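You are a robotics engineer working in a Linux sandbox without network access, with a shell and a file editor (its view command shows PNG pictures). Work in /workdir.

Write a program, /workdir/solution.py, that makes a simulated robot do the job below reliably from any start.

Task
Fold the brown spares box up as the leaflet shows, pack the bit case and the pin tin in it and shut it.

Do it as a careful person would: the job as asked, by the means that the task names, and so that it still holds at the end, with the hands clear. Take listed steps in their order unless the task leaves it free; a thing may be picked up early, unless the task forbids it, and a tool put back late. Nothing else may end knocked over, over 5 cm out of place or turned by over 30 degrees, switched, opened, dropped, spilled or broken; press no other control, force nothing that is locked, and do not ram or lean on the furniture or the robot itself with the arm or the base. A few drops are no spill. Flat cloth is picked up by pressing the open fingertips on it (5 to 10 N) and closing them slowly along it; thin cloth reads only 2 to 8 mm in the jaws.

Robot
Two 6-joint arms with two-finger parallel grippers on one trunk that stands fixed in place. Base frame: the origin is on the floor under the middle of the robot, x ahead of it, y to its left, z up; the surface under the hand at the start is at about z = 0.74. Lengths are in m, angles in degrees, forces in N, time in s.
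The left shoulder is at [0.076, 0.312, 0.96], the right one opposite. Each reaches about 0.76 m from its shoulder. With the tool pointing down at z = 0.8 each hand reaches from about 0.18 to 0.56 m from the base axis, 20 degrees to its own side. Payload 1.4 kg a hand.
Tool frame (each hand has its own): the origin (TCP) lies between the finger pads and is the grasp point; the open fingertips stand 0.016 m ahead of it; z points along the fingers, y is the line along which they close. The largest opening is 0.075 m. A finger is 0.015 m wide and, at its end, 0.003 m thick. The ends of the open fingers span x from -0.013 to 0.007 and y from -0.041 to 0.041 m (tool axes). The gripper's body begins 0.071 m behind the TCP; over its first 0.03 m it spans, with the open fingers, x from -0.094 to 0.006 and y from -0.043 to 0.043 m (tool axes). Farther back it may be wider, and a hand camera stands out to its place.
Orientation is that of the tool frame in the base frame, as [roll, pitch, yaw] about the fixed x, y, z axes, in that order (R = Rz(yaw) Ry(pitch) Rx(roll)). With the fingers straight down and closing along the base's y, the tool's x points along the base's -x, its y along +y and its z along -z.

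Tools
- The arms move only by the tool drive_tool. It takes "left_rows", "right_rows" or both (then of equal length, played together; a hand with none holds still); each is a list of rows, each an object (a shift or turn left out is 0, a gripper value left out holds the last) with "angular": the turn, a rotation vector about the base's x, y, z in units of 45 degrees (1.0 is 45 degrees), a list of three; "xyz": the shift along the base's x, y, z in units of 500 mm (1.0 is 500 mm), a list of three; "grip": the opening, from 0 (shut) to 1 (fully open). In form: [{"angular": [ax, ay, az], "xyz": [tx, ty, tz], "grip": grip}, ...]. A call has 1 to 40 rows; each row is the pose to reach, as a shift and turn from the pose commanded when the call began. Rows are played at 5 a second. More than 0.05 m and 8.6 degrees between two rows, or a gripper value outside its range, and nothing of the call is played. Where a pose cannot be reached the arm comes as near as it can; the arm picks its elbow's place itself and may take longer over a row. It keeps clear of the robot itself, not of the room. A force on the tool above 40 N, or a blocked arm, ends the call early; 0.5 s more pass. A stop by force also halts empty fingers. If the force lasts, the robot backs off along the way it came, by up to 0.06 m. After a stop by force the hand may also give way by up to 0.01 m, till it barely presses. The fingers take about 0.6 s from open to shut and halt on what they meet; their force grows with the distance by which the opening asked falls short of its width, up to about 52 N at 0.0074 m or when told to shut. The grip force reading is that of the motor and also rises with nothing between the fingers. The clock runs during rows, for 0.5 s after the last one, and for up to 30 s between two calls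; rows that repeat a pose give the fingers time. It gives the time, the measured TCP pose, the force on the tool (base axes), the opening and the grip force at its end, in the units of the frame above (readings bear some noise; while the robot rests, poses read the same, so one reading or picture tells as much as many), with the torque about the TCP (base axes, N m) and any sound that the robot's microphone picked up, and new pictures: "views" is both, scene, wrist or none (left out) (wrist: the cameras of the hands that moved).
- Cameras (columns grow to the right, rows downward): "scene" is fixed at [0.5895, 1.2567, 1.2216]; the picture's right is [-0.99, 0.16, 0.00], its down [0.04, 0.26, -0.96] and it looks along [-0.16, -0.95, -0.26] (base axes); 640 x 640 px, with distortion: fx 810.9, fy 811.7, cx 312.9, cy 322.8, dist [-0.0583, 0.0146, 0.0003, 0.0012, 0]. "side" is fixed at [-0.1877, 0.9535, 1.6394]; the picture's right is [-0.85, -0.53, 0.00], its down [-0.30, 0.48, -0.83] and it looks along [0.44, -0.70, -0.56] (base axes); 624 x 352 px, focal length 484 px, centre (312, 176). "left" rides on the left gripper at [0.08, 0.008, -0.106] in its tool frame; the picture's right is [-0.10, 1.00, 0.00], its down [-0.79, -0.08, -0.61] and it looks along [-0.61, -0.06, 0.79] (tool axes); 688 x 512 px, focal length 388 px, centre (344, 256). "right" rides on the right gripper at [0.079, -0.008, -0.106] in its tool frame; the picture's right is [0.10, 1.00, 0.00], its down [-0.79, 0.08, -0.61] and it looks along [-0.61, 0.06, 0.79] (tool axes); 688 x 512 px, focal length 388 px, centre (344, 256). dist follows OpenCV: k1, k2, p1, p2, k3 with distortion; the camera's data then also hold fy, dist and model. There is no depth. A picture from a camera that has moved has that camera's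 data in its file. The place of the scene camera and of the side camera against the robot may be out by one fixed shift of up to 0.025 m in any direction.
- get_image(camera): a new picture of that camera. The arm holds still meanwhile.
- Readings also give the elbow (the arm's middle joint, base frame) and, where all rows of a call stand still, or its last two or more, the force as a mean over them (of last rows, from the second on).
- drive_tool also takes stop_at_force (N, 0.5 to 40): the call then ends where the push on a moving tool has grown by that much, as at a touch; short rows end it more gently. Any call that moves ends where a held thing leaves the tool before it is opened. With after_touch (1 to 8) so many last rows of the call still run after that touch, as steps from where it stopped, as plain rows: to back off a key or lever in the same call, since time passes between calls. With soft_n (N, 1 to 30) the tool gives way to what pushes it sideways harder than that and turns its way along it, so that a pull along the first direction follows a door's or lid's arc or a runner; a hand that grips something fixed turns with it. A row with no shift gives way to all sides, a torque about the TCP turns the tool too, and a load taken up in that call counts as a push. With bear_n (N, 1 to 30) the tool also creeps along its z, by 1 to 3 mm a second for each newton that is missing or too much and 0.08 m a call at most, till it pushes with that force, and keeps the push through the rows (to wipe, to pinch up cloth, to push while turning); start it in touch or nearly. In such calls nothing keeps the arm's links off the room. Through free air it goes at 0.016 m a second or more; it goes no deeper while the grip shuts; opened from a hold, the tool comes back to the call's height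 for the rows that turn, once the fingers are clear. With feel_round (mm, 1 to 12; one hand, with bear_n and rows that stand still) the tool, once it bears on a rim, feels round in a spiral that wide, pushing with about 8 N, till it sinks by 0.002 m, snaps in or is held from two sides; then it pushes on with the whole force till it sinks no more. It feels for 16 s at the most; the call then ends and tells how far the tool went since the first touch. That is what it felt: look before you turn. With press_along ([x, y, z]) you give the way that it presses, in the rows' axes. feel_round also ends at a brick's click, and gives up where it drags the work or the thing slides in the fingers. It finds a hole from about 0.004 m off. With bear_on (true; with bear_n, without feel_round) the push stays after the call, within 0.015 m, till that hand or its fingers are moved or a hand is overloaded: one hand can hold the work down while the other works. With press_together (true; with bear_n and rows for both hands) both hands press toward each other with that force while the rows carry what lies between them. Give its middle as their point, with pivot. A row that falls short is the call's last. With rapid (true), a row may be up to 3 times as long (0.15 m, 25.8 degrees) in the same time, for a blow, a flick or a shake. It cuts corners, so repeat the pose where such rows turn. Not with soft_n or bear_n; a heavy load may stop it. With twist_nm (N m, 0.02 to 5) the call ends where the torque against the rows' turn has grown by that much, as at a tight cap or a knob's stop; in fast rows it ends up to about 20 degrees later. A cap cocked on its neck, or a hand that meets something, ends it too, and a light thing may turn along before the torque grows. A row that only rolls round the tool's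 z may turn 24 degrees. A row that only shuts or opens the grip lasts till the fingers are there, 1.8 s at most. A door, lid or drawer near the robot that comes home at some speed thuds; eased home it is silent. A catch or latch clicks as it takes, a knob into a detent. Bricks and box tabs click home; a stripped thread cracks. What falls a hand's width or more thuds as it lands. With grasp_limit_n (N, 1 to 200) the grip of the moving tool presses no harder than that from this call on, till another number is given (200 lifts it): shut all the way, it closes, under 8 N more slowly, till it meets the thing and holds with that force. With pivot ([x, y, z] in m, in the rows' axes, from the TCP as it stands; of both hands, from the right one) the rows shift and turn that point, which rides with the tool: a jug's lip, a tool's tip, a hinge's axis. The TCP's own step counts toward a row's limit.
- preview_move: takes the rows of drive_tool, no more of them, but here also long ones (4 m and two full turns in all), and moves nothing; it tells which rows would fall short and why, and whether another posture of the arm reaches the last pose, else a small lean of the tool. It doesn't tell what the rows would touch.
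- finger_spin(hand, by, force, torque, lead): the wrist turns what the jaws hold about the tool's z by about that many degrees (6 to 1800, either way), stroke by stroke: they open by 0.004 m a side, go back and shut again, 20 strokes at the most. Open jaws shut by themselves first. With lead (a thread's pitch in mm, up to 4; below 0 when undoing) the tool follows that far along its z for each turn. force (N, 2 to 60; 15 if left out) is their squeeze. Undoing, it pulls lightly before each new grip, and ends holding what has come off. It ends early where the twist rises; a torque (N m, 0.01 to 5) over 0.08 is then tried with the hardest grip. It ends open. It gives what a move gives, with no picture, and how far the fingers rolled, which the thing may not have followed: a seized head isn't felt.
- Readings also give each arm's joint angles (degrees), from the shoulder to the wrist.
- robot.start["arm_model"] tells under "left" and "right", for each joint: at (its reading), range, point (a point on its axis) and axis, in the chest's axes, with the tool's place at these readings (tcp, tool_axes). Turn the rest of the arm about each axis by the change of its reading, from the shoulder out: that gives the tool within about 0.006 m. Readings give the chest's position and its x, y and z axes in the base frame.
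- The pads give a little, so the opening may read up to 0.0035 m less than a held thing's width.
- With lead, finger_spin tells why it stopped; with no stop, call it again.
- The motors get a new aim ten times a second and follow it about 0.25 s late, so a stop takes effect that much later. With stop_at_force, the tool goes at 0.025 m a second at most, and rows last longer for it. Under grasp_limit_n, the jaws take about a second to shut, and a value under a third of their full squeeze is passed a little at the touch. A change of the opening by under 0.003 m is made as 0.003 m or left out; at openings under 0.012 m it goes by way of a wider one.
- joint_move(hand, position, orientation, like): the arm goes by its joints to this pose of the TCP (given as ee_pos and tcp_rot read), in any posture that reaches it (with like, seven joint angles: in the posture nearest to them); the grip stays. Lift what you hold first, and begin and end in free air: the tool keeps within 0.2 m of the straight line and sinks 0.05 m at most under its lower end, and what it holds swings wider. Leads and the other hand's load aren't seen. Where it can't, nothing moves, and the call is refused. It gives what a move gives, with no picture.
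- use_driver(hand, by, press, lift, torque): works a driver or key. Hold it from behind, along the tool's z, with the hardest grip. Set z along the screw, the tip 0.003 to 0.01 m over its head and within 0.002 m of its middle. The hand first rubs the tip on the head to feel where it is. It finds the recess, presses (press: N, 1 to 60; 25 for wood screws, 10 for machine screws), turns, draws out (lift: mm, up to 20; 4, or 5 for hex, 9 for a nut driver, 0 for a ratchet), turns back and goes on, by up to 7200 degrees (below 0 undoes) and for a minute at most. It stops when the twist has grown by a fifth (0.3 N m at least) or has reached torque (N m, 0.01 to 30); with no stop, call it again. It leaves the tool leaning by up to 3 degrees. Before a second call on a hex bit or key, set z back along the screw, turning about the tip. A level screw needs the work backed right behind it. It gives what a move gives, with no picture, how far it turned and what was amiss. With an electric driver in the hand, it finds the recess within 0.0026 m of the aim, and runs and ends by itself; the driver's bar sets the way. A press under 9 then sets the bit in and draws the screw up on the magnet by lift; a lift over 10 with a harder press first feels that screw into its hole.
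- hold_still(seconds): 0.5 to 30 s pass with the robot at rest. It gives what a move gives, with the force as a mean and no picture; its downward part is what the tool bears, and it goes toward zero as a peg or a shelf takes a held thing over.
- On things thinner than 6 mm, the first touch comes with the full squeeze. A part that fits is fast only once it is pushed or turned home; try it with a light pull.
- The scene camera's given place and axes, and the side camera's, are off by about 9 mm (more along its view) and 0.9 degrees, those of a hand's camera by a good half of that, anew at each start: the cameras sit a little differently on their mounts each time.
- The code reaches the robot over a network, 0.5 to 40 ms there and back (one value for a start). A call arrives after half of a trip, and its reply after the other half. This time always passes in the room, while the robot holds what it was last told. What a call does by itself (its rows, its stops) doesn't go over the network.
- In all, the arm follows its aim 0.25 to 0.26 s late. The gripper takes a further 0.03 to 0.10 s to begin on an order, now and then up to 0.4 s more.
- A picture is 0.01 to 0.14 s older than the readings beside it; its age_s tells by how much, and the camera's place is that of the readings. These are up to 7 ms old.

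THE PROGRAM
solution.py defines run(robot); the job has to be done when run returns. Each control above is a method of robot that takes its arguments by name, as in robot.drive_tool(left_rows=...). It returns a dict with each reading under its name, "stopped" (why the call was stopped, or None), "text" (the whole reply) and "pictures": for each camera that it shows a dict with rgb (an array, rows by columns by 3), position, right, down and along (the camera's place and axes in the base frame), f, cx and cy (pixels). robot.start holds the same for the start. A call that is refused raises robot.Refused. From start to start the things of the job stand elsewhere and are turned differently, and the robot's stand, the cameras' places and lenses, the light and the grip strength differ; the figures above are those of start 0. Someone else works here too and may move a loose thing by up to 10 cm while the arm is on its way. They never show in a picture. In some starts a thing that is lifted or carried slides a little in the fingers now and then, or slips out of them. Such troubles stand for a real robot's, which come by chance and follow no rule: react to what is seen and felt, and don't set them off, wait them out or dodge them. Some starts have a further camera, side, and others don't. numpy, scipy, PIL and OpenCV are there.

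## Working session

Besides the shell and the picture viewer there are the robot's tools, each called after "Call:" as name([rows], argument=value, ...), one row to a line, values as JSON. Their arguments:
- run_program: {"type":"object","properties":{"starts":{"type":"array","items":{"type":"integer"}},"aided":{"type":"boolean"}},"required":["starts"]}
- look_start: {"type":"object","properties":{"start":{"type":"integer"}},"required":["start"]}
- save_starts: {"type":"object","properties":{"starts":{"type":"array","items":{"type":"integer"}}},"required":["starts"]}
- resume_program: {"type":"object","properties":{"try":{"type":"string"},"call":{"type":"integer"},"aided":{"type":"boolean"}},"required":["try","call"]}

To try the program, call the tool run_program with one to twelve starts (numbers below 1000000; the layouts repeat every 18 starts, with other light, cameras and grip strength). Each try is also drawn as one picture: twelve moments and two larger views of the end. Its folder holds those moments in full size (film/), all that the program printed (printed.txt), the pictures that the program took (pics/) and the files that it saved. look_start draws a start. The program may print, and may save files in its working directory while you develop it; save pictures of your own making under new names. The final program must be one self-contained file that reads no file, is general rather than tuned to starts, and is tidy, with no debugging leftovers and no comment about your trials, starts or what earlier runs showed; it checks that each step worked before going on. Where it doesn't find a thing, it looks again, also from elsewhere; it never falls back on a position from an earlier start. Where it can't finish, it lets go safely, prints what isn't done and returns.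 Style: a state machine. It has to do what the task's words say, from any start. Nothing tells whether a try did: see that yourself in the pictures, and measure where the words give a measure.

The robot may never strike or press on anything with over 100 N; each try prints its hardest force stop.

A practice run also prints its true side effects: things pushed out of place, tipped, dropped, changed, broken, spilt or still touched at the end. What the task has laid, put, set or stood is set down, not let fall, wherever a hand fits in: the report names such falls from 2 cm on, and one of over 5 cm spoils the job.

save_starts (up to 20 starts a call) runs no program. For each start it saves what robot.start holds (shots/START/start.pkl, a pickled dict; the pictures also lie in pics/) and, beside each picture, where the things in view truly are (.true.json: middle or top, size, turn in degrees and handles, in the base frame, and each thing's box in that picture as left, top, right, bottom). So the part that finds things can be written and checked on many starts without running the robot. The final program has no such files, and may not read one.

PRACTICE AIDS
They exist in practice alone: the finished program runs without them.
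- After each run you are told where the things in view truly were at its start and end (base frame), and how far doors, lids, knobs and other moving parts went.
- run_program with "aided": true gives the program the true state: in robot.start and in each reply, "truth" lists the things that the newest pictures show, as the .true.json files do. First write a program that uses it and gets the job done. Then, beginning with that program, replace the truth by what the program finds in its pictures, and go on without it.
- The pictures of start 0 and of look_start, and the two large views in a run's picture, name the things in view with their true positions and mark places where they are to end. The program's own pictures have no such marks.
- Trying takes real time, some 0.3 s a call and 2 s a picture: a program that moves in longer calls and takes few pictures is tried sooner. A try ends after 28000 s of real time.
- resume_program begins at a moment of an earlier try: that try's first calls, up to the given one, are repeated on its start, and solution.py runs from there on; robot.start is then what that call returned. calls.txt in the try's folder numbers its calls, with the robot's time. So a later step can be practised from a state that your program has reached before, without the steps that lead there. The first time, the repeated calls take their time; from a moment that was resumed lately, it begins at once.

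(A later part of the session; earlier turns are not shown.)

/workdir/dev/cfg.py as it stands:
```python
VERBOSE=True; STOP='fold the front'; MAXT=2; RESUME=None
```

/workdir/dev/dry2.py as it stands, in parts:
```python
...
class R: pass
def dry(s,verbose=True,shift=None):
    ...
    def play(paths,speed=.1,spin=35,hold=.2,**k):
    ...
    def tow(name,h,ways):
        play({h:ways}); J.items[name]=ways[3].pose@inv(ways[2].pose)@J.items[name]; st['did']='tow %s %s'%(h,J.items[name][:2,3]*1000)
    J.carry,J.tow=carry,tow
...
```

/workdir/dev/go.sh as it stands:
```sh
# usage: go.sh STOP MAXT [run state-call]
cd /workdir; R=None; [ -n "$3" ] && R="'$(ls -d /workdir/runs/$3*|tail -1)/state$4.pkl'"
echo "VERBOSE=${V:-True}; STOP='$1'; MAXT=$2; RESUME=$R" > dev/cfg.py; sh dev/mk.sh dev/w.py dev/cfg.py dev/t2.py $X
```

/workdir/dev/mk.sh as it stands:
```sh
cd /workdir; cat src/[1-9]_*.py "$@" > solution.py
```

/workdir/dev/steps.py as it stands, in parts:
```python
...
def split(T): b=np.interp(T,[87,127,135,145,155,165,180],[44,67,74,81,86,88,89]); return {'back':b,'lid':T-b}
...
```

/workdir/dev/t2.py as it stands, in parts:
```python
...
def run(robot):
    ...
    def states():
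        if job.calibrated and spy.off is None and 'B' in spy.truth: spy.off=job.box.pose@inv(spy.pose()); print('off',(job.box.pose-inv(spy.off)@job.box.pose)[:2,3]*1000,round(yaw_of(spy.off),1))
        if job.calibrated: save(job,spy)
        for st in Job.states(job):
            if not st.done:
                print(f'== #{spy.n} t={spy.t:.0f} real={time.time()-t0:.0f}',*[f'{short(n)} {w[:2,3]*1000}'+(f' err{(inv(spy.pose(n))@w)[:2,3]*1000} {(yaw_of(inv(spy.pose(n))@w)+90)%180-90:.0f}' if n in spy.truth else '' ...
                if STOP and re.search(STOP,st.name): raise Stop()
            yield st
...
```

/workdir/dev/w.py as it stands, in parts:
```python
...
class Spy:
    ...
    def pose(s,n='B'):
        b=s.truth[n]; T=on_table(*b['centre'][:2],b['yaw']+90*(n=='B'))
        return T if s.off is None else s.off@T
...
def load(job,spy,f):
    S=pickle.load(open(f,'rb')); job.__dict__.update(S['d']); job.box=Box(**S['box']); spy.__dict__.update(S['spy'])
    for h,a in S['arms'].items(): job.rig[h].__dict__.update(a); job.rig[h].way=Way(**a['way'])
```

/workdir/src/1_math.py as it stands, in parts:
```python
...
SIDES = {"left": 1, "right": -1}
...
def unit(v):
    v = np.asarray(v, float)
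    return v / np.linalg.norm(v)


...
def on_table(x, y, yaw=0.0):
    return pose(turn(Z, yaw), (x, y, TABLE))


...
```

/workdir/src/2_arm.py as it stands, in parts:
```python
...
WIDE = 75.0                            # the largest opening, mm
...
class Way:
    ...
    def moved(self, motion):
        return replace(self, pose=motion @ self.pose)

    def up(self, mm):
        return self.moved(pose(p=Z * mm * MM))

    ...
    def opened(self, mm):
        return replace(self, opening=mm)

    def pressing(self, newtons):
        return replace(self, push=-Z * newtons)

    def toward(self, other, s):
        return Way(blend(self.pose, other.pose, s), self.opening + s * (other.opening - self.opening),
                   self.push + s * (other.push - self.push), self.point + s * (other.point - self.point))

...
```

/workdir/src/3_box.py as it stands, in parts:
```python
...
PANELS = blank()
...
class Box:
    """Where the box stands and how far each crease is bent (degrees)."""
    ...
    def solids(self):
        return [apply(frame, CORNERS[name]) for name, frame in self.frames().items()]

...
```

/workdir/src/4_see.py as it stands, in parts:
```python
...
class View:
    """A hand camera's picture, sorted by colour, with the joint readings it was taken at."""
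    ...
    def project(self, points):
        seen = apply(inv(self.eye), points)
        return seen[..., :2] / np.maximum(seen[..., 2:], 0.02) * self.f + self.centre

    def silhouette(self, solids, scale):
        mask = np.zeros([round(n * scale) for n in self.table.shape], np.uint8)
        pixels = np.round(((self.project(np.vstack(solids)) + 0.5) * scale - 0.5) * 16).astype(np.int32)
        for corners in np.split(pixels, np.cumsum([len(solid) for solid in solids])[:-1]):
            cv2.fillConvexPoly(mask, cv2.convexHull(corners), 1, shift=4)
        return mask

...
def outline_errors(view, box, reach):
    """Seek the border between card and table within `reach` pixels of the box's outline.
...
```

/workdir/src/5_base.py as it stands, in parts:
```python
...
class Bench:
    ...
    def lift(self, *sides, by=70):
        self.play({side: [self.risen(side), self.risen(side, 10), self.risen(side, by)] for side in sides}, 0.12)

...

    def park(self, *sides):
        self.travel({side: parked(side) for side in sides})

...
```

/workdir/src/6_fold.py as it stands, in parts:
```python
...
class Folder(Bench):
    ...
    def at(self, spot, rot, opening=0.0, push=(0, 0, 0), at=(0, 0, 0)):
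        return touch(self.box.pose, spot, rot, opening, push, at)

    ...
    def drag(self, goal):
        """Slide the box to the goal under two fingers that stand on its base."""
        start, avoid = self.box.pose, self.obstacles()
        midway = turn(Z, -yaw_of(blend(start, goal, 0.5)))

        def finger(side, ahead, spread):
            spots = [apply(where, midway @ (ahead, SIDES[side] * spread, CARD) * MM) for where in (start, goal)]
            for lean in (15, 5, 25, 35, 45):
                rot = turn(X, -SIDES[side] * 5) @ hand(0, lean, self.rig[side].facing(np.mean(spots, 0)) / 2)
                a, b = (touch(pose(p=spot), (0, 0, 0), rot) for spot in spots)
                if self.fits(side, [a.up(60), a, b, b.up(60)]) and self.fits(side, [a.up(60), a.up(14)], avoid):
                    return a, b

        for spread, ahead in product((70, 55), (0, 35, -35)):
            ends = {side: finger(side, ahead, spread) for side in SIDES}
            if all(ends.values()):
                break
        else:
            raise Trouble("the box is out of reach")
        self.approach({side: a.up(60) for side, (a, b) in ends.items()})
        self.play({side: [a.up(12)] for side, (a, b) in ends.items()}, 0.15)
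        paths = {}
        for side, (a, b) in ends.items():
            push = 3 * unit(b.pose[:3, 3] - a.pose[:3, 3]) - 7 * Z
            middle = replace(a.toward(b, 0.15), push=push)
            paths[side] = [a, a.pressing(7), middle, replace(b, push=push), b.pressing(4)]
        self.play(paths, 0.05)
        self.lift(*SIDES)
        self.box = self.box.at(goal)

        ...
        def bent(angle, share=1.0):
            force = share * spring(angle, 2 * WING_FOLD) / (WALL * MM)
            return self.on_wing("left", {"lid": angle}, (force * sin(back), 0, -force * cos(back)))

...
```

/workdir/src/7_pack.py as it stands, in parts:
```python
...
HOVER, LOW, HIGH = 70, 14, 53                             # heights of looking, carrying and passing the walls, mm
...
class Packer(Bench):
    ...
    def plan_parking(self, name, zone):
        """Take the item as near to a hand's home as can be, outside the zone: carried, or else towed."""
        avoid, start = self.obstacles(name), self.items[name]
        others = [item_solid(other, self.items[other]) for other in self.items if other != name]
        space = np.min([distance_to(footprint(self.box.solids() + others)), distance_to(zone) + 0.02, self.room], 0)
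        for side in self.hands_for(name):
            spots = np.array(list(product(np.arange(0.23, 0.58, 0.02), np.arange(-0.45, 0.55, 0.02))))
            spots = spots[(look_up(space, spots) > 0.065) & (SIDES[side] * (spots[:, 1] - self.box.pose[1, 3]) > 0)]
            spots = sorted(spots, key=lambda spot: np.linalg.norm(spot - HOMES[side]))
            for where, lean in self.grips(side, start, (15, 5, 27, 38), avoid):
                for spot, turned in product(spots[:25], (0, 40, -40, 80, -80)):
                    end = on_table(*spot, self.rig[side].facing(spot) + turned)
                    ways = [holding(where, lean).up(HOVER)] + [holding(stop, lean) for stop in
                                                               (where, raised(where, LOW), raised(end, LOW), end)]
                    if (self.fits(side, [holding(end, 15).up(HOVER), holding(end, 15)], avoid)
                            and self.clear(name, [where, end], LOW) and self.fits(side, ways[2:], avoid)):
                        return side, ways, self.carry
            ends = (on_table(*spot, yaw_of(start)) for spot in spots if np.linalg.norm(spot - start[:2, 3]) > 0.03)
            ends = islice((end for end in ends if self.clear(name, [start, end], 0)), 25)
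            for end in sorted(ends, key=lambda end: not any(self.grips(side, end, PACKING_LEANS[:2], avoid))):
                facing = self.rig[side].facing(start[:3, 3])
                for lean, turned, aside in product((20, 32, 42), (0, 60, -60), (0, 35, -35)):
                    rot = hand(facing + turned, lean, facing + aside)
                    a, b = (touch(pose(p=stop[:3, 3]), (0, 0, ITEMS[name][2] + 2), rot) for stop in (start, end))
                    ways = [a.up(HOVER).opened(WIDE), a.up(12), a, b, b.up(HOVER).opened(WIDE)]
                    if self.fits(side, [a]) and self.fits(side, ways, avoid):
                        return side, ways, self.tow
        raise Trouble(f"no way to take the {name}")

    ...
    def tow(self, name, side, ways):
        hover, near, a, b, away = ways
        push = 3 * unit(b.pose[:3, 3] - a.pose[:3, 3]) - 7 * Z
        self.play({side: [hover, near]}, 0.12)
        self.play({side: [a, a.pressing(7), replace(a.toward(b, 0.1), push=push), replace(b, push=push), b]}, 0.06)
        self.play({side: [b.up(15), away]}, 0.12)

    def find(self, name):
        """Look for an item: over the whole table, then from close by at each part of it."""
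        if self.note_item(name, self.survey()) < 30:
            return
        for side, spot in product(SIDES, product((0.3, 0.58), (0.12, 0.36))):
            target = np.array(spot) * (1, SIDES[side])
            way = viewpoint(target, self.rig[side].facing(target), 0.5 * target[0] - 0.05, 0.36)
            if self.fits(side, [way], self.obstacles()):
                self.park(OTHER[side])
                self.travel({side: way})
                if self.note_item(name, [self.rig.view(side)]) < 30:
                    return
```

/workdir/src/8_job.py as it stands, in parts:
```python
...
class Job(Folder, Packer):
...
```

```bash
cd /workdir; cat $(ls -d runs/* | tail -1)/log.txt | cut -c1-220
```

```text
== #0 t=0 real=0
find the blank
cal rms 1.05 17 [ 1.4  0.3  0.1 -1.6 -0.8 -1.9] [-1.   0.1  0.2  2.7  2.8  0.4]
   refine 386 0.97
  #53 t=68 saw [292.2  52.4] -7.6 box[2 6 2]  
off [-2.8 -5.6] -1.6
== #53 t=68 real=77 bc [ 458.  -153.4] err[ 0.3 -2.1] -2 pt [354.8 317.6] err[3.9 0.3] -0
put the box in place
  #54 l [30.6 73.1 62.6] F[0 0 1] w0.0 r [ 39.4 -68.   62.1] F[0 0 0] w0.0  box[-0 0 -0]
  #56 l [31.6 71.9 15.5] F[1 0 0] w0.0 r [ 40.1 -67.1  14.9] F[-1  0  0] w0.0  box[-0 0 -0]
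  #57 l [ 98.9 110.6   1.5] F[-1  0  4] w0.0 r [117.9 -35.4   3.8] F[-2 -1  5] w0.0  box[65 29 2]
  #58 l [105.  109.8  71.2] F[-1  0  0] w0.0 r [131.  -27.8  71.4] F[ 0  0 -1] w0.0  box[66 30 3]
   refine 519 0.85
  #61 t=83 saw [362.1  73.3] -5.2 box[-0 0 1]  
== #61 t=83 real=96 bc [ 456.9 -153.2] err[ 1.3 -1.9] -1 pt [354.7 316.1] err[2.4 0.3] -0
put the box in place
  #62 l [-4.8 69.1 62.9] F[0 0 0] w0.0 r [  2.2 -69.8  62.7] F[-1 -1  1] w0.0  box[-0 0 1]
  #64 l [-4.3 68.9 15.2] F[1 0 0] w0.0 r [  2.4 -70.8  14.8] F[1 0 1] w0.0  box[-0 0 1]
  #65 l [ 3.7 73.3  1.7] F[-1  0  5] w0.0 r [ 16.  -70.3   4.1] F[0 0 5] w0.0  box[9 2 1]
  #66 l [ 8.7 72.7 73. ] F[0 0 0] w0.0 r [ 27.5 -65.4  71.6] F[0 0 0] w0.0  box[9 2 1]
   refine 509 0.97
  #69 t=97 saw [372.   74.6] -4.6 box[-1 -1 -0]  
== #69 t=97 real=113 bc [ 459.5 -152. ] err[-0.5 -4. ] -1 pt [354.7 316.1] err[2.4 0.3] -0
put the box in place
  #70 l [-3.5 69.3 62.9] F[ 0  0 -1] w0.0 r [  3.1 -70.3  63.1] F[ 0 -1  1] w0.0  box[-1 -1 -0]
  #72 l [-3.7 68.7 14.6] F[-1  1  1] w0.0 r [  2.5 -69.   16.5] F[ 0 -1  1] w0.0  box[-1 -1 -0]
  #73 l [-2.3 71.2  2. ] F[-1  0  4] w0.0 r [  7.1 -70.9   4.1] F[-2  0  6] w0.0  box[1 -0 -0]
  #74 l [ 1.5 71.6 72.8] F[-1  0 -1] w0.0 r [ 16.1 -67.2  71.9] F[1 1 0] w0.0  box[2 1 -0]
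   refine 513 0.95
  #77 t=110 saw [374.3  75. ] -4.4 box[-0 0 -0]  
== #77 t=110 real=131 bc [ 458.8 -151.7] err[ 0.3 -4. ] -1 pt [354.7 316.1] err[2.4 0.3] -0
put the box in place
  #78 l [-2.7 69.7 63.2] F[1 0 1] w0.0 r [  2.6 -69.4  63.6] F[0 0 0] w0.0  box[-0 0 -0]
  #80 l [-2.6 68.8 15.3] F[0 1 1] w0.0 r [  2.3 -68.2  13.4] F[0 0 0] w0.0  box[-0 0 -0]
  #81 l [-3.5 71.2  2.1] F[ 1 -1  5] w0.0 r [  5.6 -70.7   3.8] F[-1  0  5] w0.0  box[-0 0 -0]
  #82 l [-1.6 70.7 73.3] F[0 0 0] w0.0 r [ 14.8 -69.1  71.9] F[0 0 0] w0.0  box[-0 0 -0]
   refine 511 0.92
  #85 t=124 saw [375.   75.1] -4.3 box[-1 -0 -0]  
== #85 t=124 real=148 bc [ 459.2 -152.4] err[-0.4 -3.6] -1 pt [354.7 317.5] err[3.7 0.5] -1
put the box in place
  #86 l [-3.3 68.5 62.8] F[0 0 0] w0.0 r [  2.9 -69.2  62.9] F[0 0 1] w0.0  box[-1 -0 -0]
  #88 l [-2.3 68.3 16.5] F[0 0 0] w0.0 r [  1.6 -69.8  15.1] F[ 0 -2  1] w0.0  box[-1 -0 -0]
  #89 l [-4.4 70.5  2.1] F[0 0 5] w0.0 r [  4.8 -72.    4.1] F[-3  0  4] w0.0  box[-0 -0 -0]
  #90 l [-2.6 70.8 72.6] F[0 0 1] w0.0 r [ 15.  -69.3  70.3] F[ 0 -1  0] w0.0  box[-0 -0 -0]
   refine 513 0.96
  #93 t=138 saw [375.2  75.2] -4.3 box[-0 -0 -0]  
== #93 t=138 real=166 bc [ 458.6 -151.9] err[ 0.4 -3.7] -0 pt [354.7 317.5] err[3.7 0.5] -1
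put the box in place
  #94 l [-2.8 68.8 60.9] F[0 1 0] w0.0 r [  2.6 -69.6  62.1] F[0 0 0] w0.0  box[-0 -0 -0]
  #96 l [-3.1 68.2 15.9] F[1 0 1] w0.0 r [  3.6 -67.7  15.2] F[0 0 0] w0.0  box[-0 -0 -0]
  #97 l [-5.  69.8  2. ] F[0 1 6] w0.0 r [  5.5 -71.    4.3] F[-1  0  6] w0.0  box[-0 -0 -0]
  #98 l [-1.9 69.3 73. ] F[1 0 0] w0.0 r [ 14.3 -67.8  71.4] F[ 0  1 -1] w0.0  box[-0 -0 -0]
   refine 511 0.97
  #101 t=151 saw [375.6  74.9] -4.3 box[-1 0 -0]  
== #101 t=151 real=182 bc [ 458.7 -152.8] err[-0.1 -3. ] -1 pt [354.7 317.5] err[3.7 0.5] -1
put the box in place
  #102 l [-2.8 68.8 62.3] F[0 0 0] w0.0 r [  2.  -70.   63.3] F[-1  0  0] w0.0  box[-1 0 -0]
  #104 l [-1.7 67.4 15.1] F[0 1 0] w0.0 r [  2.5 -69.5  15.4] F[ 0 -1  0] w0.0  box[-1 0 -0]
  #105 l [-3.7 69.8  2.2] F[-1  0  4] w0.0 r [  5.  -71.5   4.5] F[0 1 5] w0.0  box[-1 0 1]
  #106 l [-3.3 69.5 72.7] F[0 0 0] w0.0 r [ 12.9 -68.   71.8] F[ 0 -1  0] w0.0  box[-1 0 1]
   refine 517 0.89
  #109 t=165 saw [375.8  74.9] -4.3 box[-1 0 1]  
== #109 t=165 real=199 bc [ 457.9 -153.1] err[ 0.5 -2.4] -1 pt [354.7 317.5] err[3.7 0.5] -1
put the box in place
  #110 l [-3.1 68.2 64.4] F[0 0 0] w0.0 r [  2.5 -69.   62.7] F[0 0 0] w0.0  box[-1 0 1]
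  #112 l [-3.8 67.4 15.3] F[0 0 0] w0.0 r [  2.4 -68.9  15.1] F[0 0 1] w0.0  box[-1 0 1]
  #113 l [-4.4 69.9  2.1] F[-1 -1  4] w0.0 r [  4.6 -70.8   4.4] F[-2 -1  5] w0.0  box[0 0 1]
  #114 l [-3.3 69.4 72.1] F[1 0 0] w0.0 r [ 13.1 -68.8  72. ] F[1 0 1] w0.0  box[0 0 1]
   refine 509 0.91
  #117 t=178 saw [376.6  75.4] -4.2 box[-1 -0 1]  
== #117 t=178 real=216 bc [ 458.6 -152.2] err[ 0.2 -3.4] -0 pt [354.4 317.5] err[3.8 0.7] -1
put the box in place
  #118 l [-3.4 68.7 62.3] F[0 0 0] w0.0 r [  2.3 -69.   63.2] F[ 0 -1  1] w0.0  box[-1 -0 1]
  #120 l [-3.1 68.2 16.6] F[1 0 0] w0.0 r [  3.1 -67.8  17.2] F[ 0 -1  1] w0.0  box[-1 -0 1]
  #121 l [-5.6 69.3  2. ] F[0 0 4] w0.0 r [  4.2 -71.1   4.3] F[-2 -1  3] w0.0  box[-1 -0 1]
  #122 l [-2.7 69.  72. ] F[-1  0  0] w0.0 r [ 11.  -68.9  71.7] F[0 0 0] w0.0  box[-1 -0 1]
   refine 512 0.94
  #125 t=192 saw [376.7  74.8] -4.2 box[-1 0 1]  
== #125 t=192 real=231 bc [ 457.6 -152.8] err[ 0.9 -2.5] -1 pt [354.4 317.5] err[3.8 0.7] -1
put the box in place
  #126 l [-3.9 69.6 62.3] F[-2  0  1] w0.0 r [  2.2 -68.7  62.2] F[0 1 0] w0.0  box[-1 0 1]
  #128 l [-4.2 68.  16.9] F[-1  1  1] w0.0 r [  1.4 -68.6  14.3] F[-1 -1  0] w0.0  box[-1 0 1]
  #129 l [-5.7 70.8  2.1] F[-1  1  4] w0.0 r [  4.1 -71.    4. ] F[-3  0  5] w0.0  box[-1 0 1]
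  #130 l [-3.6 69.2 73.9] F[-1  0  0] w0.0 r [ 12.3 -68.4  71.9] F[ 0  1 -2] w0.0  box[-1 0 1]
   refine 517 0.91
  #133 t=205 saw [377.1  75.4] -4.1 box[-1 -0 0]  
== #133 t=205 real=248 bc [ 459.3 -151.8] err[-0.2 -4.1] -1 pt [354.6 316.6] err[2.9 0.5] 0
put the box in place
  #134 l [-3.8 68.5 64.7] F[0 1 0] w0.0 r [  2.1 -67.7  63.4] F[-2 -2  0] w0.0  box[-1 -0 0]
  #136 l [-2.8 68.4 17.4] F[0 1 1] w0.0 r [  1.8 -68.6  15.6] F[-1 -2  2] w0.0  box[-1 -0 0]
  #137 l [-6.3 69.4  2. ] F[0 0 6] w0.0 r [  4.2 -70.5   4.1] F[-1  0  5] w0.0  box[-1 -0 0]
  #138 l [-4.1 69.4 73.4] F[0 0 0] w0.0 r [ 12.4 -68.6  71.6] F[ 2  2 -1] w0.0  box[-1 -0 0]
   refine 513 0.96
  #141 t=218 saw [376.8  75.1] -4.1 box[-1 -0 0]  
== #141 t=218 real=263 bc [ 459.3 -151.8] err[-0.2 -4.1] -1 pt [354.5 317. ] err[3.3 0.6] 1
put the box in place
  #142 l [-2.9 70.1 62.8] F[0 1 0] w0.0 r [  2.9 -69.   63.9] F[ 1 -1  0] w0.0  box[-1 -0 0]
  #144 l [-3.  68.9 16.4] F[0 0 1] w0.0 r [  1.3 -68.5  15.4] F[1 1 0] w0.0  box[-1 -0 0]
  #145 l [-5.3 70.6  2. ] F[-1  1  4] w0.0 r [  3.9 -70.6   4.3] F[-2 -2  4] w0.0  box[0 -0 0]
  #146 l [-3.5 69.3 73.2] F[0 0 0] w0.0 r [ 11.5 -69.8  71.1] F[0 0 0] w0.0  box[0 -0 0]
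   refine 514 0.98
  #149 t=232 saw [377.2  74.9] -4.1 box[-0 0 0]  
== #149 t=232 real=280 bc [ 458.4 -152.7] err[ 0.2 -2.9] -1 pt [354.5 317. ] err[3.3 0.6] 1
put the box in place
  #150 l [-4.6 69.7 62.8] F[-2  2  0] w0.0 r [  3.  -68.1  62.9] F[2 2 0] w0.0  box[-0 0 0]
  #152 l [-3.6 68.9 15.9] F[0 1 0] w0.0 r [  2.6 -68.5  14.9] F[ 0 -1  0] w0.0  box[-0 0 0]
  #153 l [-5.7 69.5  2.2] F[-1  1  4] w0.0 r [  4.3 -70.2   4.6] F[-1  1  6] w0.0  box[-0 0 0]
  #154 l [-3.4 69.  72.3] F[0 1 0] w0.0 r [ 12.7 -68.5  71.8] F[ 0  1 -1] w0.0  box[-0 0 0]
   refine 513 0.98
  #157 t=245 saw [377.5  75.3] -4.0 box[-1 -0 0]  
== #157 t=245 real=299 bc [ 458.7 -152.8] err[-0.1 -3. ] -1 pt [354.5 317. ] err[3.3 0.6] 1
move the pin tin out of the way
  #159 l [-41.6 238.5  75.7] F[-1  0  1] w71.8  box[-1 -0 0]
  #161 l [-41.7 234.7   6.7] F[ 0 -1  0] w71.8  box[-1 -0 0]
  #162 l [-43.4 234.    5.6] F[0 0 0] w41.3  box[-1 -0 0]
  #163 l [-43.5 233.9  19.2] F[ 1  0 -1] w41.3  box[-1 -0 0]
  #164 l [-49.2 291.6  20.1] F[-1  0  0] w41.3  box[-1 -0 0]
  #165 l [-50.8 291.7   5.6] F[0 0 0] w41.3  box[-1 -0 0]
  #166 l [-49.6 291.3  75.9] F[0 1 0] w61.2  box[-1 -0 0]
   refine 517 0.87
  #170 t=275 saw [376.8  74.5] -4.1 box[0 1 0]  
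== #170 t=275 real=334 bc [ 457.  -153.3] err[ 1.3 -1.8] -1 pt [346.4 370.8] err[-1.7  1.4] 0
put the box in place
  #171 l [-3.3 68.  63.8] F[0 1 2] w0.0 r [  2.2 -69.5  63.2] F[0 0 0] w0.0  box[0 1 0]
  #173 l [-3.9 69.2 17.6] F[-1  0  0] w0.0 r [  2.5 -68.7  15.4] F[ 0 -1  0] w0.0  box[0 1 0]
  #174 l [-7.1 70.8  2. ] F[0 1 6] w0.0 r [  4.3 -71.3   4.3] F[-1  0  7] w0.0  box[0 1 0]
  #175 l [-3.8 70.5 74.5] F[-1  0  0] w0.0 r [ 12.7 -68.4  71.1] F[0 0 0] w0.0  box[0 1 0]
   refine 514 0.98
  #178 t=288 saw [377.7  75.4] -4.0 box[-1 -0 0]  
== #178 t=288 real=351 bc [ 458.7 -152.8] err[-0.1 -3. ] -0 pt [346.4 370.8] err[-1.7  1.4] 0
== #179 t=294 real=356 bc [ 458.7 -152.8] err[-0.1 -3. ] -0 pt [346.4 370.8] err[-1.7  1.4] 0
== #179 t=294 real=356 bc [ 458.7 -152.8] err[-0.1 -3. ] -0 pt [346.4 370.8] err[-1.7  1.4] 0
== #179 t=294 real=356 bc [ 458.7 -152.8] err[-0.1 -3. ] -0 pt [346.4 370.8] err[-1.7  1.4] 0
== #179 t=294 real=356 bc [ 458.7 -152.8] err[-0.1 -3. ] -0 pt [346.4 370.8] err[-1.7  1.4] 0
== #179 t=294 real=356 bc [ 458.7 -152.8] err[-0.1 -3. ] -0 pt [346.4 370.8] err[-1.7  1.4] 0
== #179 t=294 real=356 bc [ 458.7 -152.8] err[-0.1 -3. ] -0 pt [346.4 370.8] err[-1.7  1.4] 0
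== #179 t=294 real=356 bc [ 458.7 -152.8] err[-0.1 -3. ] -0 pt [346.4 370.8] err[-1.7  1.4] 0
== #179 t=294 real=356 bc [ 458.7 -152.8] err[-0.1 -3. ] -0 pt [346.4 370.8] err[-1.7  1.4] 0
```

```bash
cd /workdir; python3 - <<'EOF'
s=open('src/5_base.py').read()
s=s.replace('''    def park(self''','''    def haul(self, ends, newtons):
        """Press fingertips on a thing and take it along, each from its first waypoint to its second,
        making up for what the soft arms trail by."""
        paths = {}
        for side, (a, b) in ends.items():
            push = newtons * (0.6 * unit(b.pose[:3, 3] - a.pose[:3, 3]) - Z)
            paths[side] = [a, a.pressing(newtons), replace(a.toward(b, 0.1), push=push), replace(b, push=push)]
        self.play({side: [a.up(12)] for side, (a, b) in ends.items()}, 0.15)
        self.play(paths, 0.06)
        for _ in range(4):
            lags = {side: (b.pose - self.rig[side].tool)[:3, 3] * (1, 1, 0) for side, (a, b) in ends.items()}
            if max(map(np.linalg.norm, lags.values())) < 0.003:
                break
            self.play({side: [self.rig[side].way.moved(pose(p=lag))] for side, lag in lags.items()}, 0.05)
        self.play({side: [b.pressing(newtons), b, b.up(15)] for side, (a, b) in ends.items()}, 0.06)

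    def park(self''')
open('src/5_base.py','w').write(s)
s=open('src/6_fold.py').read()
a=s.index('        self.play({side: [a.up(12)] for side'); b=s.index('        self.box = self.box.at(goal)')
s=s[:a]+'''        self.haul(ends, 6)
        self.lift(*SIDES, by=45)
'''+s[b:]
open('src/6_fold.py','w').write(s)
s=open('src/7_pack.py').read()
a=s.index('        hover, near, a, b, away = ways'); b=s.index('    def find(self')
s=s[:a]+'''        _, a, b, away = ways
        self.haul({side: (a, b)}, 6)
        self.play({side: [away]}, 0.12)

'''+s[b:]
s=s.replace('a.up(HOVER).opened(WIDE), a.up(12), a, b,','a.up(HOVER).opened(WIDE), a, b,')
open('src/7_pack.py','w').write(s)
s=open('dev/t2.py').read()
s=s.replace('''            if not st.done:
''','''            if not st.done and spy.__dict__.get('shown')!=spy.n:
                spy.shown=spy.n
''')
open('dev/t2.py','w').write(s)
EOF
sed -i 's/ways\[3\].pose@inv(ways\[2\].pose)/ways[2].pose@inv(ways[1].pose)/' dev/dry2.py
V=False sh dev/go.sh 'roll the front' 2 062 53
```

```text
(no output)
```

Call:
resume_program(try="062_start12", call=53, aided=true)

```text
start 12: the program crashed; ended at 68 s after 0 calls; force stops 0; side effects: none; picture: runs/063_start12/film.png
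truly, at the start (base frame, m): brown spares box middle [0.295, 0.058, 0.741], turned -96.0 degrees; bit case middle [0.466, -0.145, 0.749], turned 157.0 degrees; brown spares box inside top [0.297, 0.058, 0.743], turned -96.0 degrees; pin tin middle [0.35, 0.321, 0.749], turned 86.0 degrees; box leaflet middle [0.427, -0.424, 0.873], turned -83.0 degrees; brown spares box left side middle [0.307, 0.17, 0.741], turned to 0.0 degrees (shut 90.0, open 0.0); brown spares box left back ear middle [0.389, 0.162, 0.741], turned to 0.0 degrees (shut 90.0, open 0.0); brown spares box left front ear middle [0.222, 0.179, 0.741], turned to -0.0 degrees (shut 90.0, open 0.0); brown spares box left lid wing middle [0.469, 0.143, 0.741], turned to 0.0 degrees (shut 90.0, open 0.0); brown spares box back wall middle [0.378, 0.049, 0.741], turned to -0.0 degrees (shut 90.0, open 0.0); brown spares box front wall middle [0.212, 0.066, 0.741], turned to -0.0 degrees (shut 90.0, open 0.0); brown spares box lid middle [0.456, 0.041, 0.741], turned to -0.0 degrees (shut 90.0, open 0.0); brown spares box wall top middle [0.188, 0.069, 0.741], turned to -0.0 degrees (shut 90.0, open 0.0); brown spares box inner wall middle [0.163, 0.072, 0.741], turned to 0.0 degrees (shut 90.0, open 0.0); brown spares box lid flap middle [0.529, 0.034, 0.741], turned to 0.0 degrees (shut 90.0, open 0.0); brown spares box right side middle [0.284, -0.055, 0.741], turned to 0.0 degrees (shut 90.0, open 0.0)
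truly, at the end (base frame, m): brown spares box middle [0.295, 0.058, 0.741], turned -96.0 degrees; bit case middle [0.466, -0.145, 0.749], turned 157.0 degrees; brown spares box inside top [0.297, 0.058, 0.743], turned -96.0 degrees; pin tin middle [0.35, 0.321, 0.749], turned 86.0 degrees; brown spares box right side middle [0.284, -0.055, 0.741], turned to 0.0 degrees (shut 90.0, open 0.0); brown spares box left side middle [0.307, 0.17, 0.741], turned to 0.0 degrees (shut 90.0, open 0.0); brown spares box left front ear middle [0.222, 0.179, 0.741], turned to -0.0 degrees (shut 90.0, open 0.0); brown spares box right back ear middle [0.366, -0.063, 0.741], turned to 0.0 degrees (shut 90.0, open 0.0); brown spares box right front ear middle [0.199, -0.046, 0.741], turned to -0.0 degrees (shut 90.0, open 0.0); brown spares box left back ear middle [0.389, 0.162, 0.741], turned to 0.0 degrees (shut 90.0, open 0.0); brown spares box front wall middle [0.212, 0.066, 0.741], turned to -0.0 degrees (shut 90.0, open 0.0); brown spares box back wall middle [0.378, 0.049, 0.741], turned to -0.0 degrees (shut 90.0, open 0.0); brown spares box wall top middle [0.188, 0.069, 0.741], turned to -0.0 degrees (shut 90.0, open 0.0); brown spares box inner wall middle [0.163, 0.072, 0.741], turned to 0.0 degrees (shut 90.0, open 0.0); brown spares box right lid wing middle [0.448, -0.061, 0.741], turned to 0.0 degrees (shut 90.0, open 0.0); brown spares box left lid wing middle [0.469, 0.143, 0.741], turned to 0.0 degrees (shut 90.0, open 0.0)
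truly, parts that move: brown spares box left side turns from 90 (shut) to 0 (open) degrees: 0 at the start, 0 to 0 on the way, 0 at the end; brown spares box left back ear turns from 90 (shut) to 0 (open) degrees: 0 at the start, 0 to 0 on the way, 0 at the end; brown spares box left front ear turns from 90 (shut) to 0 (open) degrees: -0 at the start, -0 to -0 on the way, -0 at the end; brown spares box left lid wing turns from 90 (shut) to 0 (open) degrees: 0 at the start, 0 to 0 on the way, 0 at the end; brown spares box back wall turns from 90 (shut) to 0 (open) degrees: -0 at the start, -0 to -0 on the way, -0 at the end; brown spares box front wall turns from 90 (shut) to 0 (open) degrees: -0 at the start, -0 to -0 on the way, -0 at the end; brown spares box lid turns from 90 (shut) to 0 (open) degrees: -0 at the start, -0 to -0 on the way, -0 at the end; brown spares box wall top turns from 90 (shut) to 0 (open) degrees: -0 at the start, -0 to -0 on the way, -0 at the end
Traceback (most recent call last):
  File "solution.py", line 1647, in run
    spy=Spy(robot); job=Job(spy); spy_on(job,spy); t0=time.time()
                        ~~~^^^^^
  File "solution.py", line 700, in __init__
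    self.rig, self.box, self.items = Rig(robot), None, {}
                                     ~~~^^^^^^^
  File "solution.py", line 291, in __init__
    self.arms = {side: Arm(robot.start, side) for side in SIDES}
                       ~~~^^^^^^^^^^^^^^^^^^^
  File "solution.py", line 204, in __init__
    self.mount = inv(self.read) @ camera_pose(start["pictures"][side])
                                              ~~~~~~~~~~~~~~~~~^^^^^^
KeyError: 'left'
```

```bash
cd /workdir; cat $(ls -d runs/* | tail -1)/log.txt | cut -c1-170
```

```text
(no output)
```

```bash
cd /workdir; python3 - <<'EOF'
s=open('dev/t2.py').read()
s=s.replace("spy=Spy(robot); job=Job(spy);","spy=Spy(robot)\n    if RESUME: spy.start=pickle.load(open('/workdir/shots/1/start.pkl','rb'))\n    job=Job(spy);")
open('dev/t2.py','w').write(s)
EOF
V=False sh dev/go.sh 'roll the front' 2 062 53; wc -l src/*
```

```text
  126 src/1_math.py
  229 src/2_arm.py
  118 src/3_box.py
  196 src/4_see.py
  237 src/5_base.py
  389 src/6_fold.py
  161 src/7_pack.py
  119 src/8_job.py
 1575 total
```

Call:
resume_program(try="062_start12", call=53, aided=true)

```text
start 12: the program ran to its end; ended at 374 s after 136 calls; force stops 0; side effects: spares is still touched; picture: runs/064_start12/film.png
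truly, at the start (base frame, m): brown spares box middle [0.295, 0.058, 0.741], turned -96.0 degrees; bit case middle [0.466, -0.145, 0.749], turned 157.0 degrees; brown spares box inside top [0.297, 0.058, 0.743], turned -96.0 degrees; pin tin middle [0.35, 0.321, 0.749], turned 86.0 degrees; box leaflet middle [0.427, -0.424, 0.873], turned -83.0 degrees; brown spares box left side middle [0.307, 0.17, 0.741], turned to 0.0 degrees (shut 90.0, open 0.0); brown spares box left back ear middle [0.389, 0.162, 0.741], turned to 0.0 degrees (shut 90.0, open 0.0); brown spares box left front ear middle [0.222, 0.179, 0.741], turned to -0.0 degrees (shut 90.0, open 0.0); brown spares box left lid wing middle [0.469, 0.143, 0.741], turned to 0.0 degrees (shut 90.0, open 0.0); brown spares box back wall middle [0.378, 0.049, 0.741], turned to -0.0 degrees (shut 90.0, open 0.0); brown spares box front wall middle [0.212, 0.066, 0.741], turned to -0.0 degrees (shut 90.0, open 0.0); brown spares box lid middle [0.456, 0.041, 0.741], turned to -0.0 degrees (shut 90.0, open 0.0); brown spares box wall top middle [0.188, 0.069, 0.741], turned to -0.0 degrees (shut 90.0, open 0.0); brown spares box inner wall middle [0.163, 0.072, 0.741], turned to 0.0 degrees (shut 90.0, open 0.0); brown spares box lid flap middle [0.529, 0.034, 0.741], turned to 0.0 degrees (shut 90.0, open 0.0); brown spares box right side middle [0.284, -0.055, 0.741], turned to 0.0 degrees (shut 90.0, open 0.0)
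truly, at the end (base frame, m): brown spares box middle [0.398, 0.085, 0.741], turned -98.0 degrees; bit case middle [0.466, -0.145, 0.749], turned 157.0 degrees; brown spares box inside top [0.4, 0.085, 0.743], turned -98.0 degrees; pin tin middle [0.341, 0.376, 0.749], turned 15.0 degrees; brown spares box right side middle [0.384, -0.01, 0.763], turned to 78.5 degrees (shut 90.0, open 0.0); brown spares box right front ear middle [0.33, 0.025, 0.768], turned to 89.3 degrees (shut 90.0, open 0.0); brown spares box right back ear middle [0.451, 0.004, 0.767], turned to 76.1 degrees (shut 90.0, open 0.0); brown spares box left front ear middle [0.349, 0.163, 0.768], turned to 86.7 degrees (shut 90.0, open 0.0); brown spares box front wall middle [0.32, 0.096, 0.755], turned to 37.4 degrees (shut 90.0, open 0.0); brown spares box back wall middle [0.48, 0.073, 0.742], turned to 0.1 degrees (shut 90.0, open 0.0); brown spares box wall top middle [0.3, 0.099, 0.77], turned to 0.0 degrees (shut 90.0, open 0.0); brown spares box inner wall middle [0.281, 0.102, 0.785], turned to -0.0 degrees (shut 90.0, open 0.0); brown spares box left side middle [0.411, 0.18, 0.763], turned to 77.2 degrees (shut 90.0, open 0.0); brown spares box left back ear middle [0.469, 0.148, 0.768], turned to 82.4 degrees (shut 90.0, open 0.0); brown spares box right lid wing middle [0.546, -0.04, 0.742], turned to 1.5 degrees (shut 90.0, open 0.0); brown spares box lid middle [0.558, 0.062, 0.742], turned to -0.1 degrees (shut 90.0, open 0.0)
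truly, parts that move: brown spares box left side turns from 90 (shut) to 0 (open) degrees: 0 at the start, 0 to 134.9 on the way, 77.2 at the end; brown spares box left back ear turns from 90 (shut) to 0 (open) degrees: 0 at the start, -1.3 to 147.6 on the way, 82.4 at the end; brown spares box left front ear turns from 90 (shut) to 0 (open) degrees: -0 at the start, -1.4 to 154.1 on the way, 86.7 at the end; brown spares box left lid wing turns from 90 (shut) to 0 (open) degrees: 0 at the start, 0 to 0 on the way, 0 at the end; brown spares box back wall turns from 90 (shut) to 0 (open) degrees: -0 at the start, -0.3 to 1.4 on the way, 0.1 at the end; brown spares box front wall turns from 90 (shut) to 0 (open) degrees: -0 at the start, -0 to 70.3 on the way, 37.4 at the end; brown spares box lid turns from 90 (shut) to 0 (open) degrees: -0 at the start, -0.2 to 0.8 on the way, -0.1 at the end; brown spares box wall top turns from 90 (shut) to 0 (open) degrees: -0 at the start, -0 to -0 on the way, 0 at the end
calls 189 real 357 troubles 2   trouble: the left hand cannot reach
```

```bash
cd /workdir; cat $(ls -d runs/* | tail -1)/log.txt | cut -c1-150
```

```text
== #53 t=68 real=0 bc [ 458.  -153.4] err[ 0.3 -2.1] -2 pt [354.8 317.6] err[3.9 0.3] -0
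put the box in place
  #57 l [114.  116.8   2.1] F[-4 -1  4] w0.0 r [137.6 -27.6   5. ] F[-3 -1  3] w0.0  box[78 34 4]
  #58 l [113.6 114.7   2.9] F[1 0 4] w0.0 r [137.5 -25.7   5.3] F[-1 -1  5] w0.0  box[78 34 4]
  #59 l [113.3 113.9   2.9] F[0 1 2] w0.0 r [137.1 -25.4   5.6] F[-1 -1  6] w0.0  box[78 34 4]
  #60 l [111.4 112.3   3.5] F[1 0 0] w0.0 r [136.9 -25.6   5.8] F[-1  0  5] w0.0  box[78 34 4]
  #61 l [108.9 110.    3.3] F[1 0 1] w0.0 r [136.7 -25.6   5.7] F[1 1 4] w0.0  box[78 34 4]
   refine 511 0.88
  #66 t=88 saw [373.5  75.6] -3.6 box[0 0 -0]  
== #66 t=88 real=24 bc [ 457.1 -153.8] err[ 0.9 -1.4] -1 pt [354.8 317.6] err[3.9 0.3] -0
move the pin tin out of the way
   refine 519 0.9
  #79 t=118 saw [374.   74.9] -3.7 box[-0 1 0]  
== #79 t=118 real=54 bc [ 456.9 -153.3] err[ 1.3 -1.8] -1 pt [345.6 370.2] err[-1.4  1.6] -0
lift the left side
  #83 l [-1.4 67.9 -1.9] F[ 0 -5 22] w73.7  box[-0 1 0]
  #84 l [-1.8 68.9 -1.6] F[-1  1 21] w68.3 ls=2 box[-0 3 0]
  #85 l [-2.6 71.9 -1. ] F[ 2  1 17] w54.6 ls=36 box[-0 3 0]
  #86 ls=14 box[-0 3 0]
   refine 491 0.95
  #89 t=138 saw [374.3  77.8] -3.6 box[-0 0 -0] ls=14/14 
== #89 t=138 real=80 bc [ 457.8 -152.9] err[ 0.7 -2.5] -1 pt [345.6 370.2] err[-1.4  1.6] -0
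fold the left side up
  #93 r [-2.5  3.5  0.9] F[ 0  0 21] w0.0  box[-0 0 -0]
  #94 l [-1.4 67.4 23. ] F[-1  3  4] w0.0 ls=135 box[-0 0 -0]
  #95 ls=77 box[-0 0 -0]
   refine 463 0.65
  #100 >> None ['left hand out of reach, approached as far as the arm can: row 6 (row 6: the arm would meet the other arm; short by 0.004 m and 1.0 de
  trouble: out of reach
   refine 449 0.73
  #106 t=171 saw [375.1  78.1] -3.4 box[-1 -0 -0] ls=82/77 
== #106 t=171 real=116 bc [ 458.9 -151.5] err[ 0.2 -4.2] -0 pt [345.6 370.2] err[-1.4  1.6] -0
lift the right side
  #110 r [ -0.2 -68.8  -1.7] F[ 0  2 21] w74.5  box[-1 -0 -0]
  #111 r [ -2.2 -69.8  -1.4] F[-1 -2 20] w71.0 rs=3 box[-1 -2 -0]
  #112 r [ -1.4 -72.8  -2.4] F[ 2  2 20] w52.6 rs=36 box[-1 -0 -0]
  #113 rs=16 box[-1 -0 -0]
   refine 457 0.86
  #116 t=192 saw [373.6  78.6] -3.6 box[0 -1 -0] rs=15/16 
== #116 t=192 real=138 bc [ 456.7 -152.8] err[ 1.7 -2.1] -1 pt [345.6 370.2] err[-1.4  1.6] -0
fold the right side up
  #120 l [-1.8 -2.8  1.1] F[ 0 -1 19] w0.0  box[0 -1 -0]
  #121 r [  0.2 -69.7  27.1] F[ 1 -4  4] w0.0 rbe=-5 rfe=-5 rs=137 box[0 -1 -0]
  #122 rbe=-1 rfe=-1 rs=78 box[0 -1 -0]
   refine 432 0.93
  #126 t=218 saw [374.6  78.5] -3.4 box[-1 -1 -0] rs=86/78 
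== #126 t=218 real=167 bc [ 459.  -150.8] err[ 0.4 -4.9] -1 pt [345.6 370.2] err[-1.4  1.6] -0
fold the left ears in
  #131 r [ -2.5 -54.2   1.5] F[-1 -1 17] w0.0  box[-1 -1 -0]
  #133 l [35.9 74.4 19.7] F[2 0 0] w0.0 lbe=148 ls=70 box[-2 -1 1]
  #134 lbe=83 box[-2 -1 1]
  #136 l [-28.5  77.5  30.6] F[-1  0  0] w0.0 lfe=154 ls=66 box[-2 -1 1]
  #137 lfe=87 box[-2 -1 1]
  #138 l [-0.1 90.1 31.1] F[1 3 0] w0.0 ls=92 box[-2 -1 1]
  #139 ls=77 box[-2 -1 1]
   refine 469 0.87
  #143 t=270 saw [373.7  77.6] -3.3 box[-1 0 1] ls=78/77 lfe=87/87 lbe=83/83 
== #143 t=270 real=230 bc [ 457.1 -153. ] err[ 1.3 -2.2] -1 pt [345.6 370.2] err[-1.4  1.6] -0
fold the right ears in
  #148 l [-2.2 50.3  1.2] F[ 1  0 19] w0.0  box[-1 0 1]
  #150 r [ 49.4 -71.   21.1] F[4 1 1] w0.0 rbe=135 rs=92 box[-3 0 -1]
  #151 rbe=76 rs=78 box[-3 0 -1]
  #153 r [-30.2 -81.6  28.6] F[0 1 0] w0.0 rfe=158 rs=67 box[-3 0 -1]
  #154 rfe=90 box[-3 0 -1]
  #155 r [ -1.4 -93.9  32.1] F[ 1 -3  0] w0.0 rs=92 box[-3 0 -1]
  #156 rs=79 box[-3 0 -1]
   refine 482 0.9
  #160 t=322 saw [371.5  78.1] -4.4 box[-0 -0 -0] rs=84/79 rfe=86/90 rbe=85/76 
== #160 t=322 real=295 bc [ 457.1 -152.7] err[ 1.4 -2.4] -0 pt [345.6 370.2] err[-1.4  1.6] -0
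put the box in place
  #164 l [14.7 49.8  3.5] F[0 0 1] w0.0 r [ 19.2 -59.7   4.6] F[-4 -1  4] w0.0  box[11 -2 1]
  #165 l [16.3 49.1  3.5] F[ 1 -1 -1] w0.0 r [ 19.3 -59.3   4.6] F[-2 -1  6] w0.0  box[11 -2 1]
  #166 l [ 3.1 53.2  3.5] F[1 0 1] w0.0 r [ 19.2 -58.8   4.3] F[-2 -2  8] w0.0  box[11 -2 1]
   refine 483 0.92
  #171 t=339 saw [382.8  75.4] -3.8 box[-1 -1 0]  
== #171 t=339 real=314 bc [ 458.7 -152.4] err[ 0.  -3.3] -1 pt [345.6 370.2] err[-1.4  1.6] -0
fold the front up
  #175 rs=84 box[-1 2 0]
  #176 rs=66 box[0 4 0] t5
  #178 rs=87 box[1 1 0] t3
  #179 rs=79 box[1 1 0] t3
  #183 r [ -3.  -56.   -0.3] F[ 0 -1 24] w0.0 fw=9 box[1 1 0] t2
  #184 l [-76.7  82.3  50.6] F[-5  4 -3] w74.9 fw=70 rlw=2 box[13 2 -6] t7
  #185 fw=37 box[13 2 -6]
  #185 r [  2.5 -54.5  -1.4] F[ 0 -1 24] w0.0  box[13 2 -6]
  trouble: the left hand cannot reach
```

```bash
cd /workdir; head -12 runs/045_start1/printed.txt | cut -c1-170; cat > dev/ov.py <<'EOF'
# overlay the model on saved views: ov.py run n1,n2,.. [truth|fit] scale
import sys,glob,pickle
exec(''.join(open(f).read() for f in sorted(glob.glob('/workdir/src/[1-9]_*.py'))))
np.set_printoptions(linewidth=200,suppress=True,precision=1)
NAMES={'front':'front wall','top':'wall top','inner':'inner wall','back':'back wall','flap':'lid flap','left wing':'left lid wing','right wing':'right lid wing'}
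class A:
    def __init__(s,e): s.eye=lambda q:e
def get(run,n):
    D=pickle.load(open(glob.glob(f'/workdir/runs/{run}*/view{int(n):03d}.pkl')[0],'rb')); v=View(D['pic'],A(D['eye']),0); v.rgb=D['pic']['rgb']; v.side=D['side']; T=D['truth']; v.truth=T
    v.belief=D['box'] and Box(*D['box']); v.off=D['off']
    if 'B' in T and D['off'] is not None:
        b=T['B']; v.true=Box(D['off']@on_table(*b['centre'][:2],b['yaw']+90)).bent({k:T.get('B '+NAMES.get(k,k),{}).get('now',0) for k in PANELS})
    return v
def draw(v,box,sc=1):
    im=cv2.resize(v.rgb[...,::-1].copy(),None,fx=sc,fy=sc,interpolation=cv2.INTER_CUBIC)
    m=v.silhouette(box.solids(),sc); cv2.drawContours(im,cv2.findContours(m,cv2.RETR_LIST,cv2.CHAIN_APPROX_NONE)[0],-1,(255,0,255),1)
    p,n,no,e=outline_errors(v,box,4)
    for q,d,x in zip(v.project(p),no,e): cv2.circle(im,tuple(np.round((q+d*x+.5)*sc-.5).astype(int).tolist()),1,(0,255,255) if abs(x)<2 else (0,0,255),-1)
    return im
if __name__=='__main__':
    ims=[]
    for n in sys.argv[2].split(','):
        v=get(sys.argv[1],n); ims.append(draw(v,v.true if sys.argv[3]=='truth' else v.belief,float(sys.argv[4])))
    c=int(sys.argv[5]) if len(sys.argv)>5 else 2; ims+=[ims[0]*0]*(-len(ims)%c)
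    cv2.imwrite('/tmp/v.png',np.vstack([np.hstack(ims[i:i+c]) for i in range(0,len(ims),c)]))
EOF
python3 dev/ov.py 064 125,126,159,160 truth 1
```

```text
#124 r tips [  2.  -97.1  35.8] F [ 1  1 -1] w 2.1 gf 54 rs=60 box [-1.  2. 21.] 1 t5
#124 l tips [-114.6   76.9   69.5] [-114.5  114.2    4.5] F [-1 -1  1] w 74.9 gf 0  box [-1.  2. 21.] 1 t5
#125 l tips [-116.3   39.    69.5] [-116.4   76.4    4.6] F [-1  0  0] w 74.9 gf 0  box [-1.  2. 21.] 1 t5
#127 r tips [ -1.5 -94.5  22. ] F [ 0 -1  0] w 2.1 gf 54 rs=80 box [-2. -1. 10.] 0 t2
#128 r tips [  -0.9 -109.    73.3] [ -0.9 -79.5  79.4] F [ 3  1 -1] w 30.1 gf 0 rs=78 box [-2. -1.  9.] 0 t2
#132 l tips [-89.3  42.   96.9] [-107.4   82.4   36.5] F [-3  3 -5] w 74.9 gf 0 bw=2 fw=26 rfe=89 box [ 2.  0. 12.] -1 t7
#133 l tips [-53.   44.  105.2] [-78.8  84.6  47.7] F [-4  3 -5] w 74.9 gf 0 fw=82 lfe=88 ls=80 box [5. 0. 5.] -3 t3
#135 l tips [-86.  103.1 106.3] [-103.1  140.6   43.7] F [1 0 0] w 74.9 gf 0 fw=44 lfe=84 ls=78 box [5. 0. 0.] -3 t0
#140 r tips [ 13.3 -93.3  15.3] F [ 0 -1 11] w 2.1 gf 54 rs=88
#141 l tips [-129.6   33.5   37.5] F [-1  0  0] w 0.0 gf 41 
#142 l tips [-65.9  31.   76.9] F [-2  1 -1] w 0.0 gf 42 fw=86 iw=2 lfe=89 ls=77 rs=90 wt=3 box [0. 0. 3.] -0 t2
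#143 l tips [-90.3  35.7  49.8] [-44.6  35.9  70.2] F [-4  1  3] w 50.0 gf 0 fw=91 iw=12 lfe=94 rfe=107 rs=88 wt=20 box [2. 1. 0.] -1 t0
```

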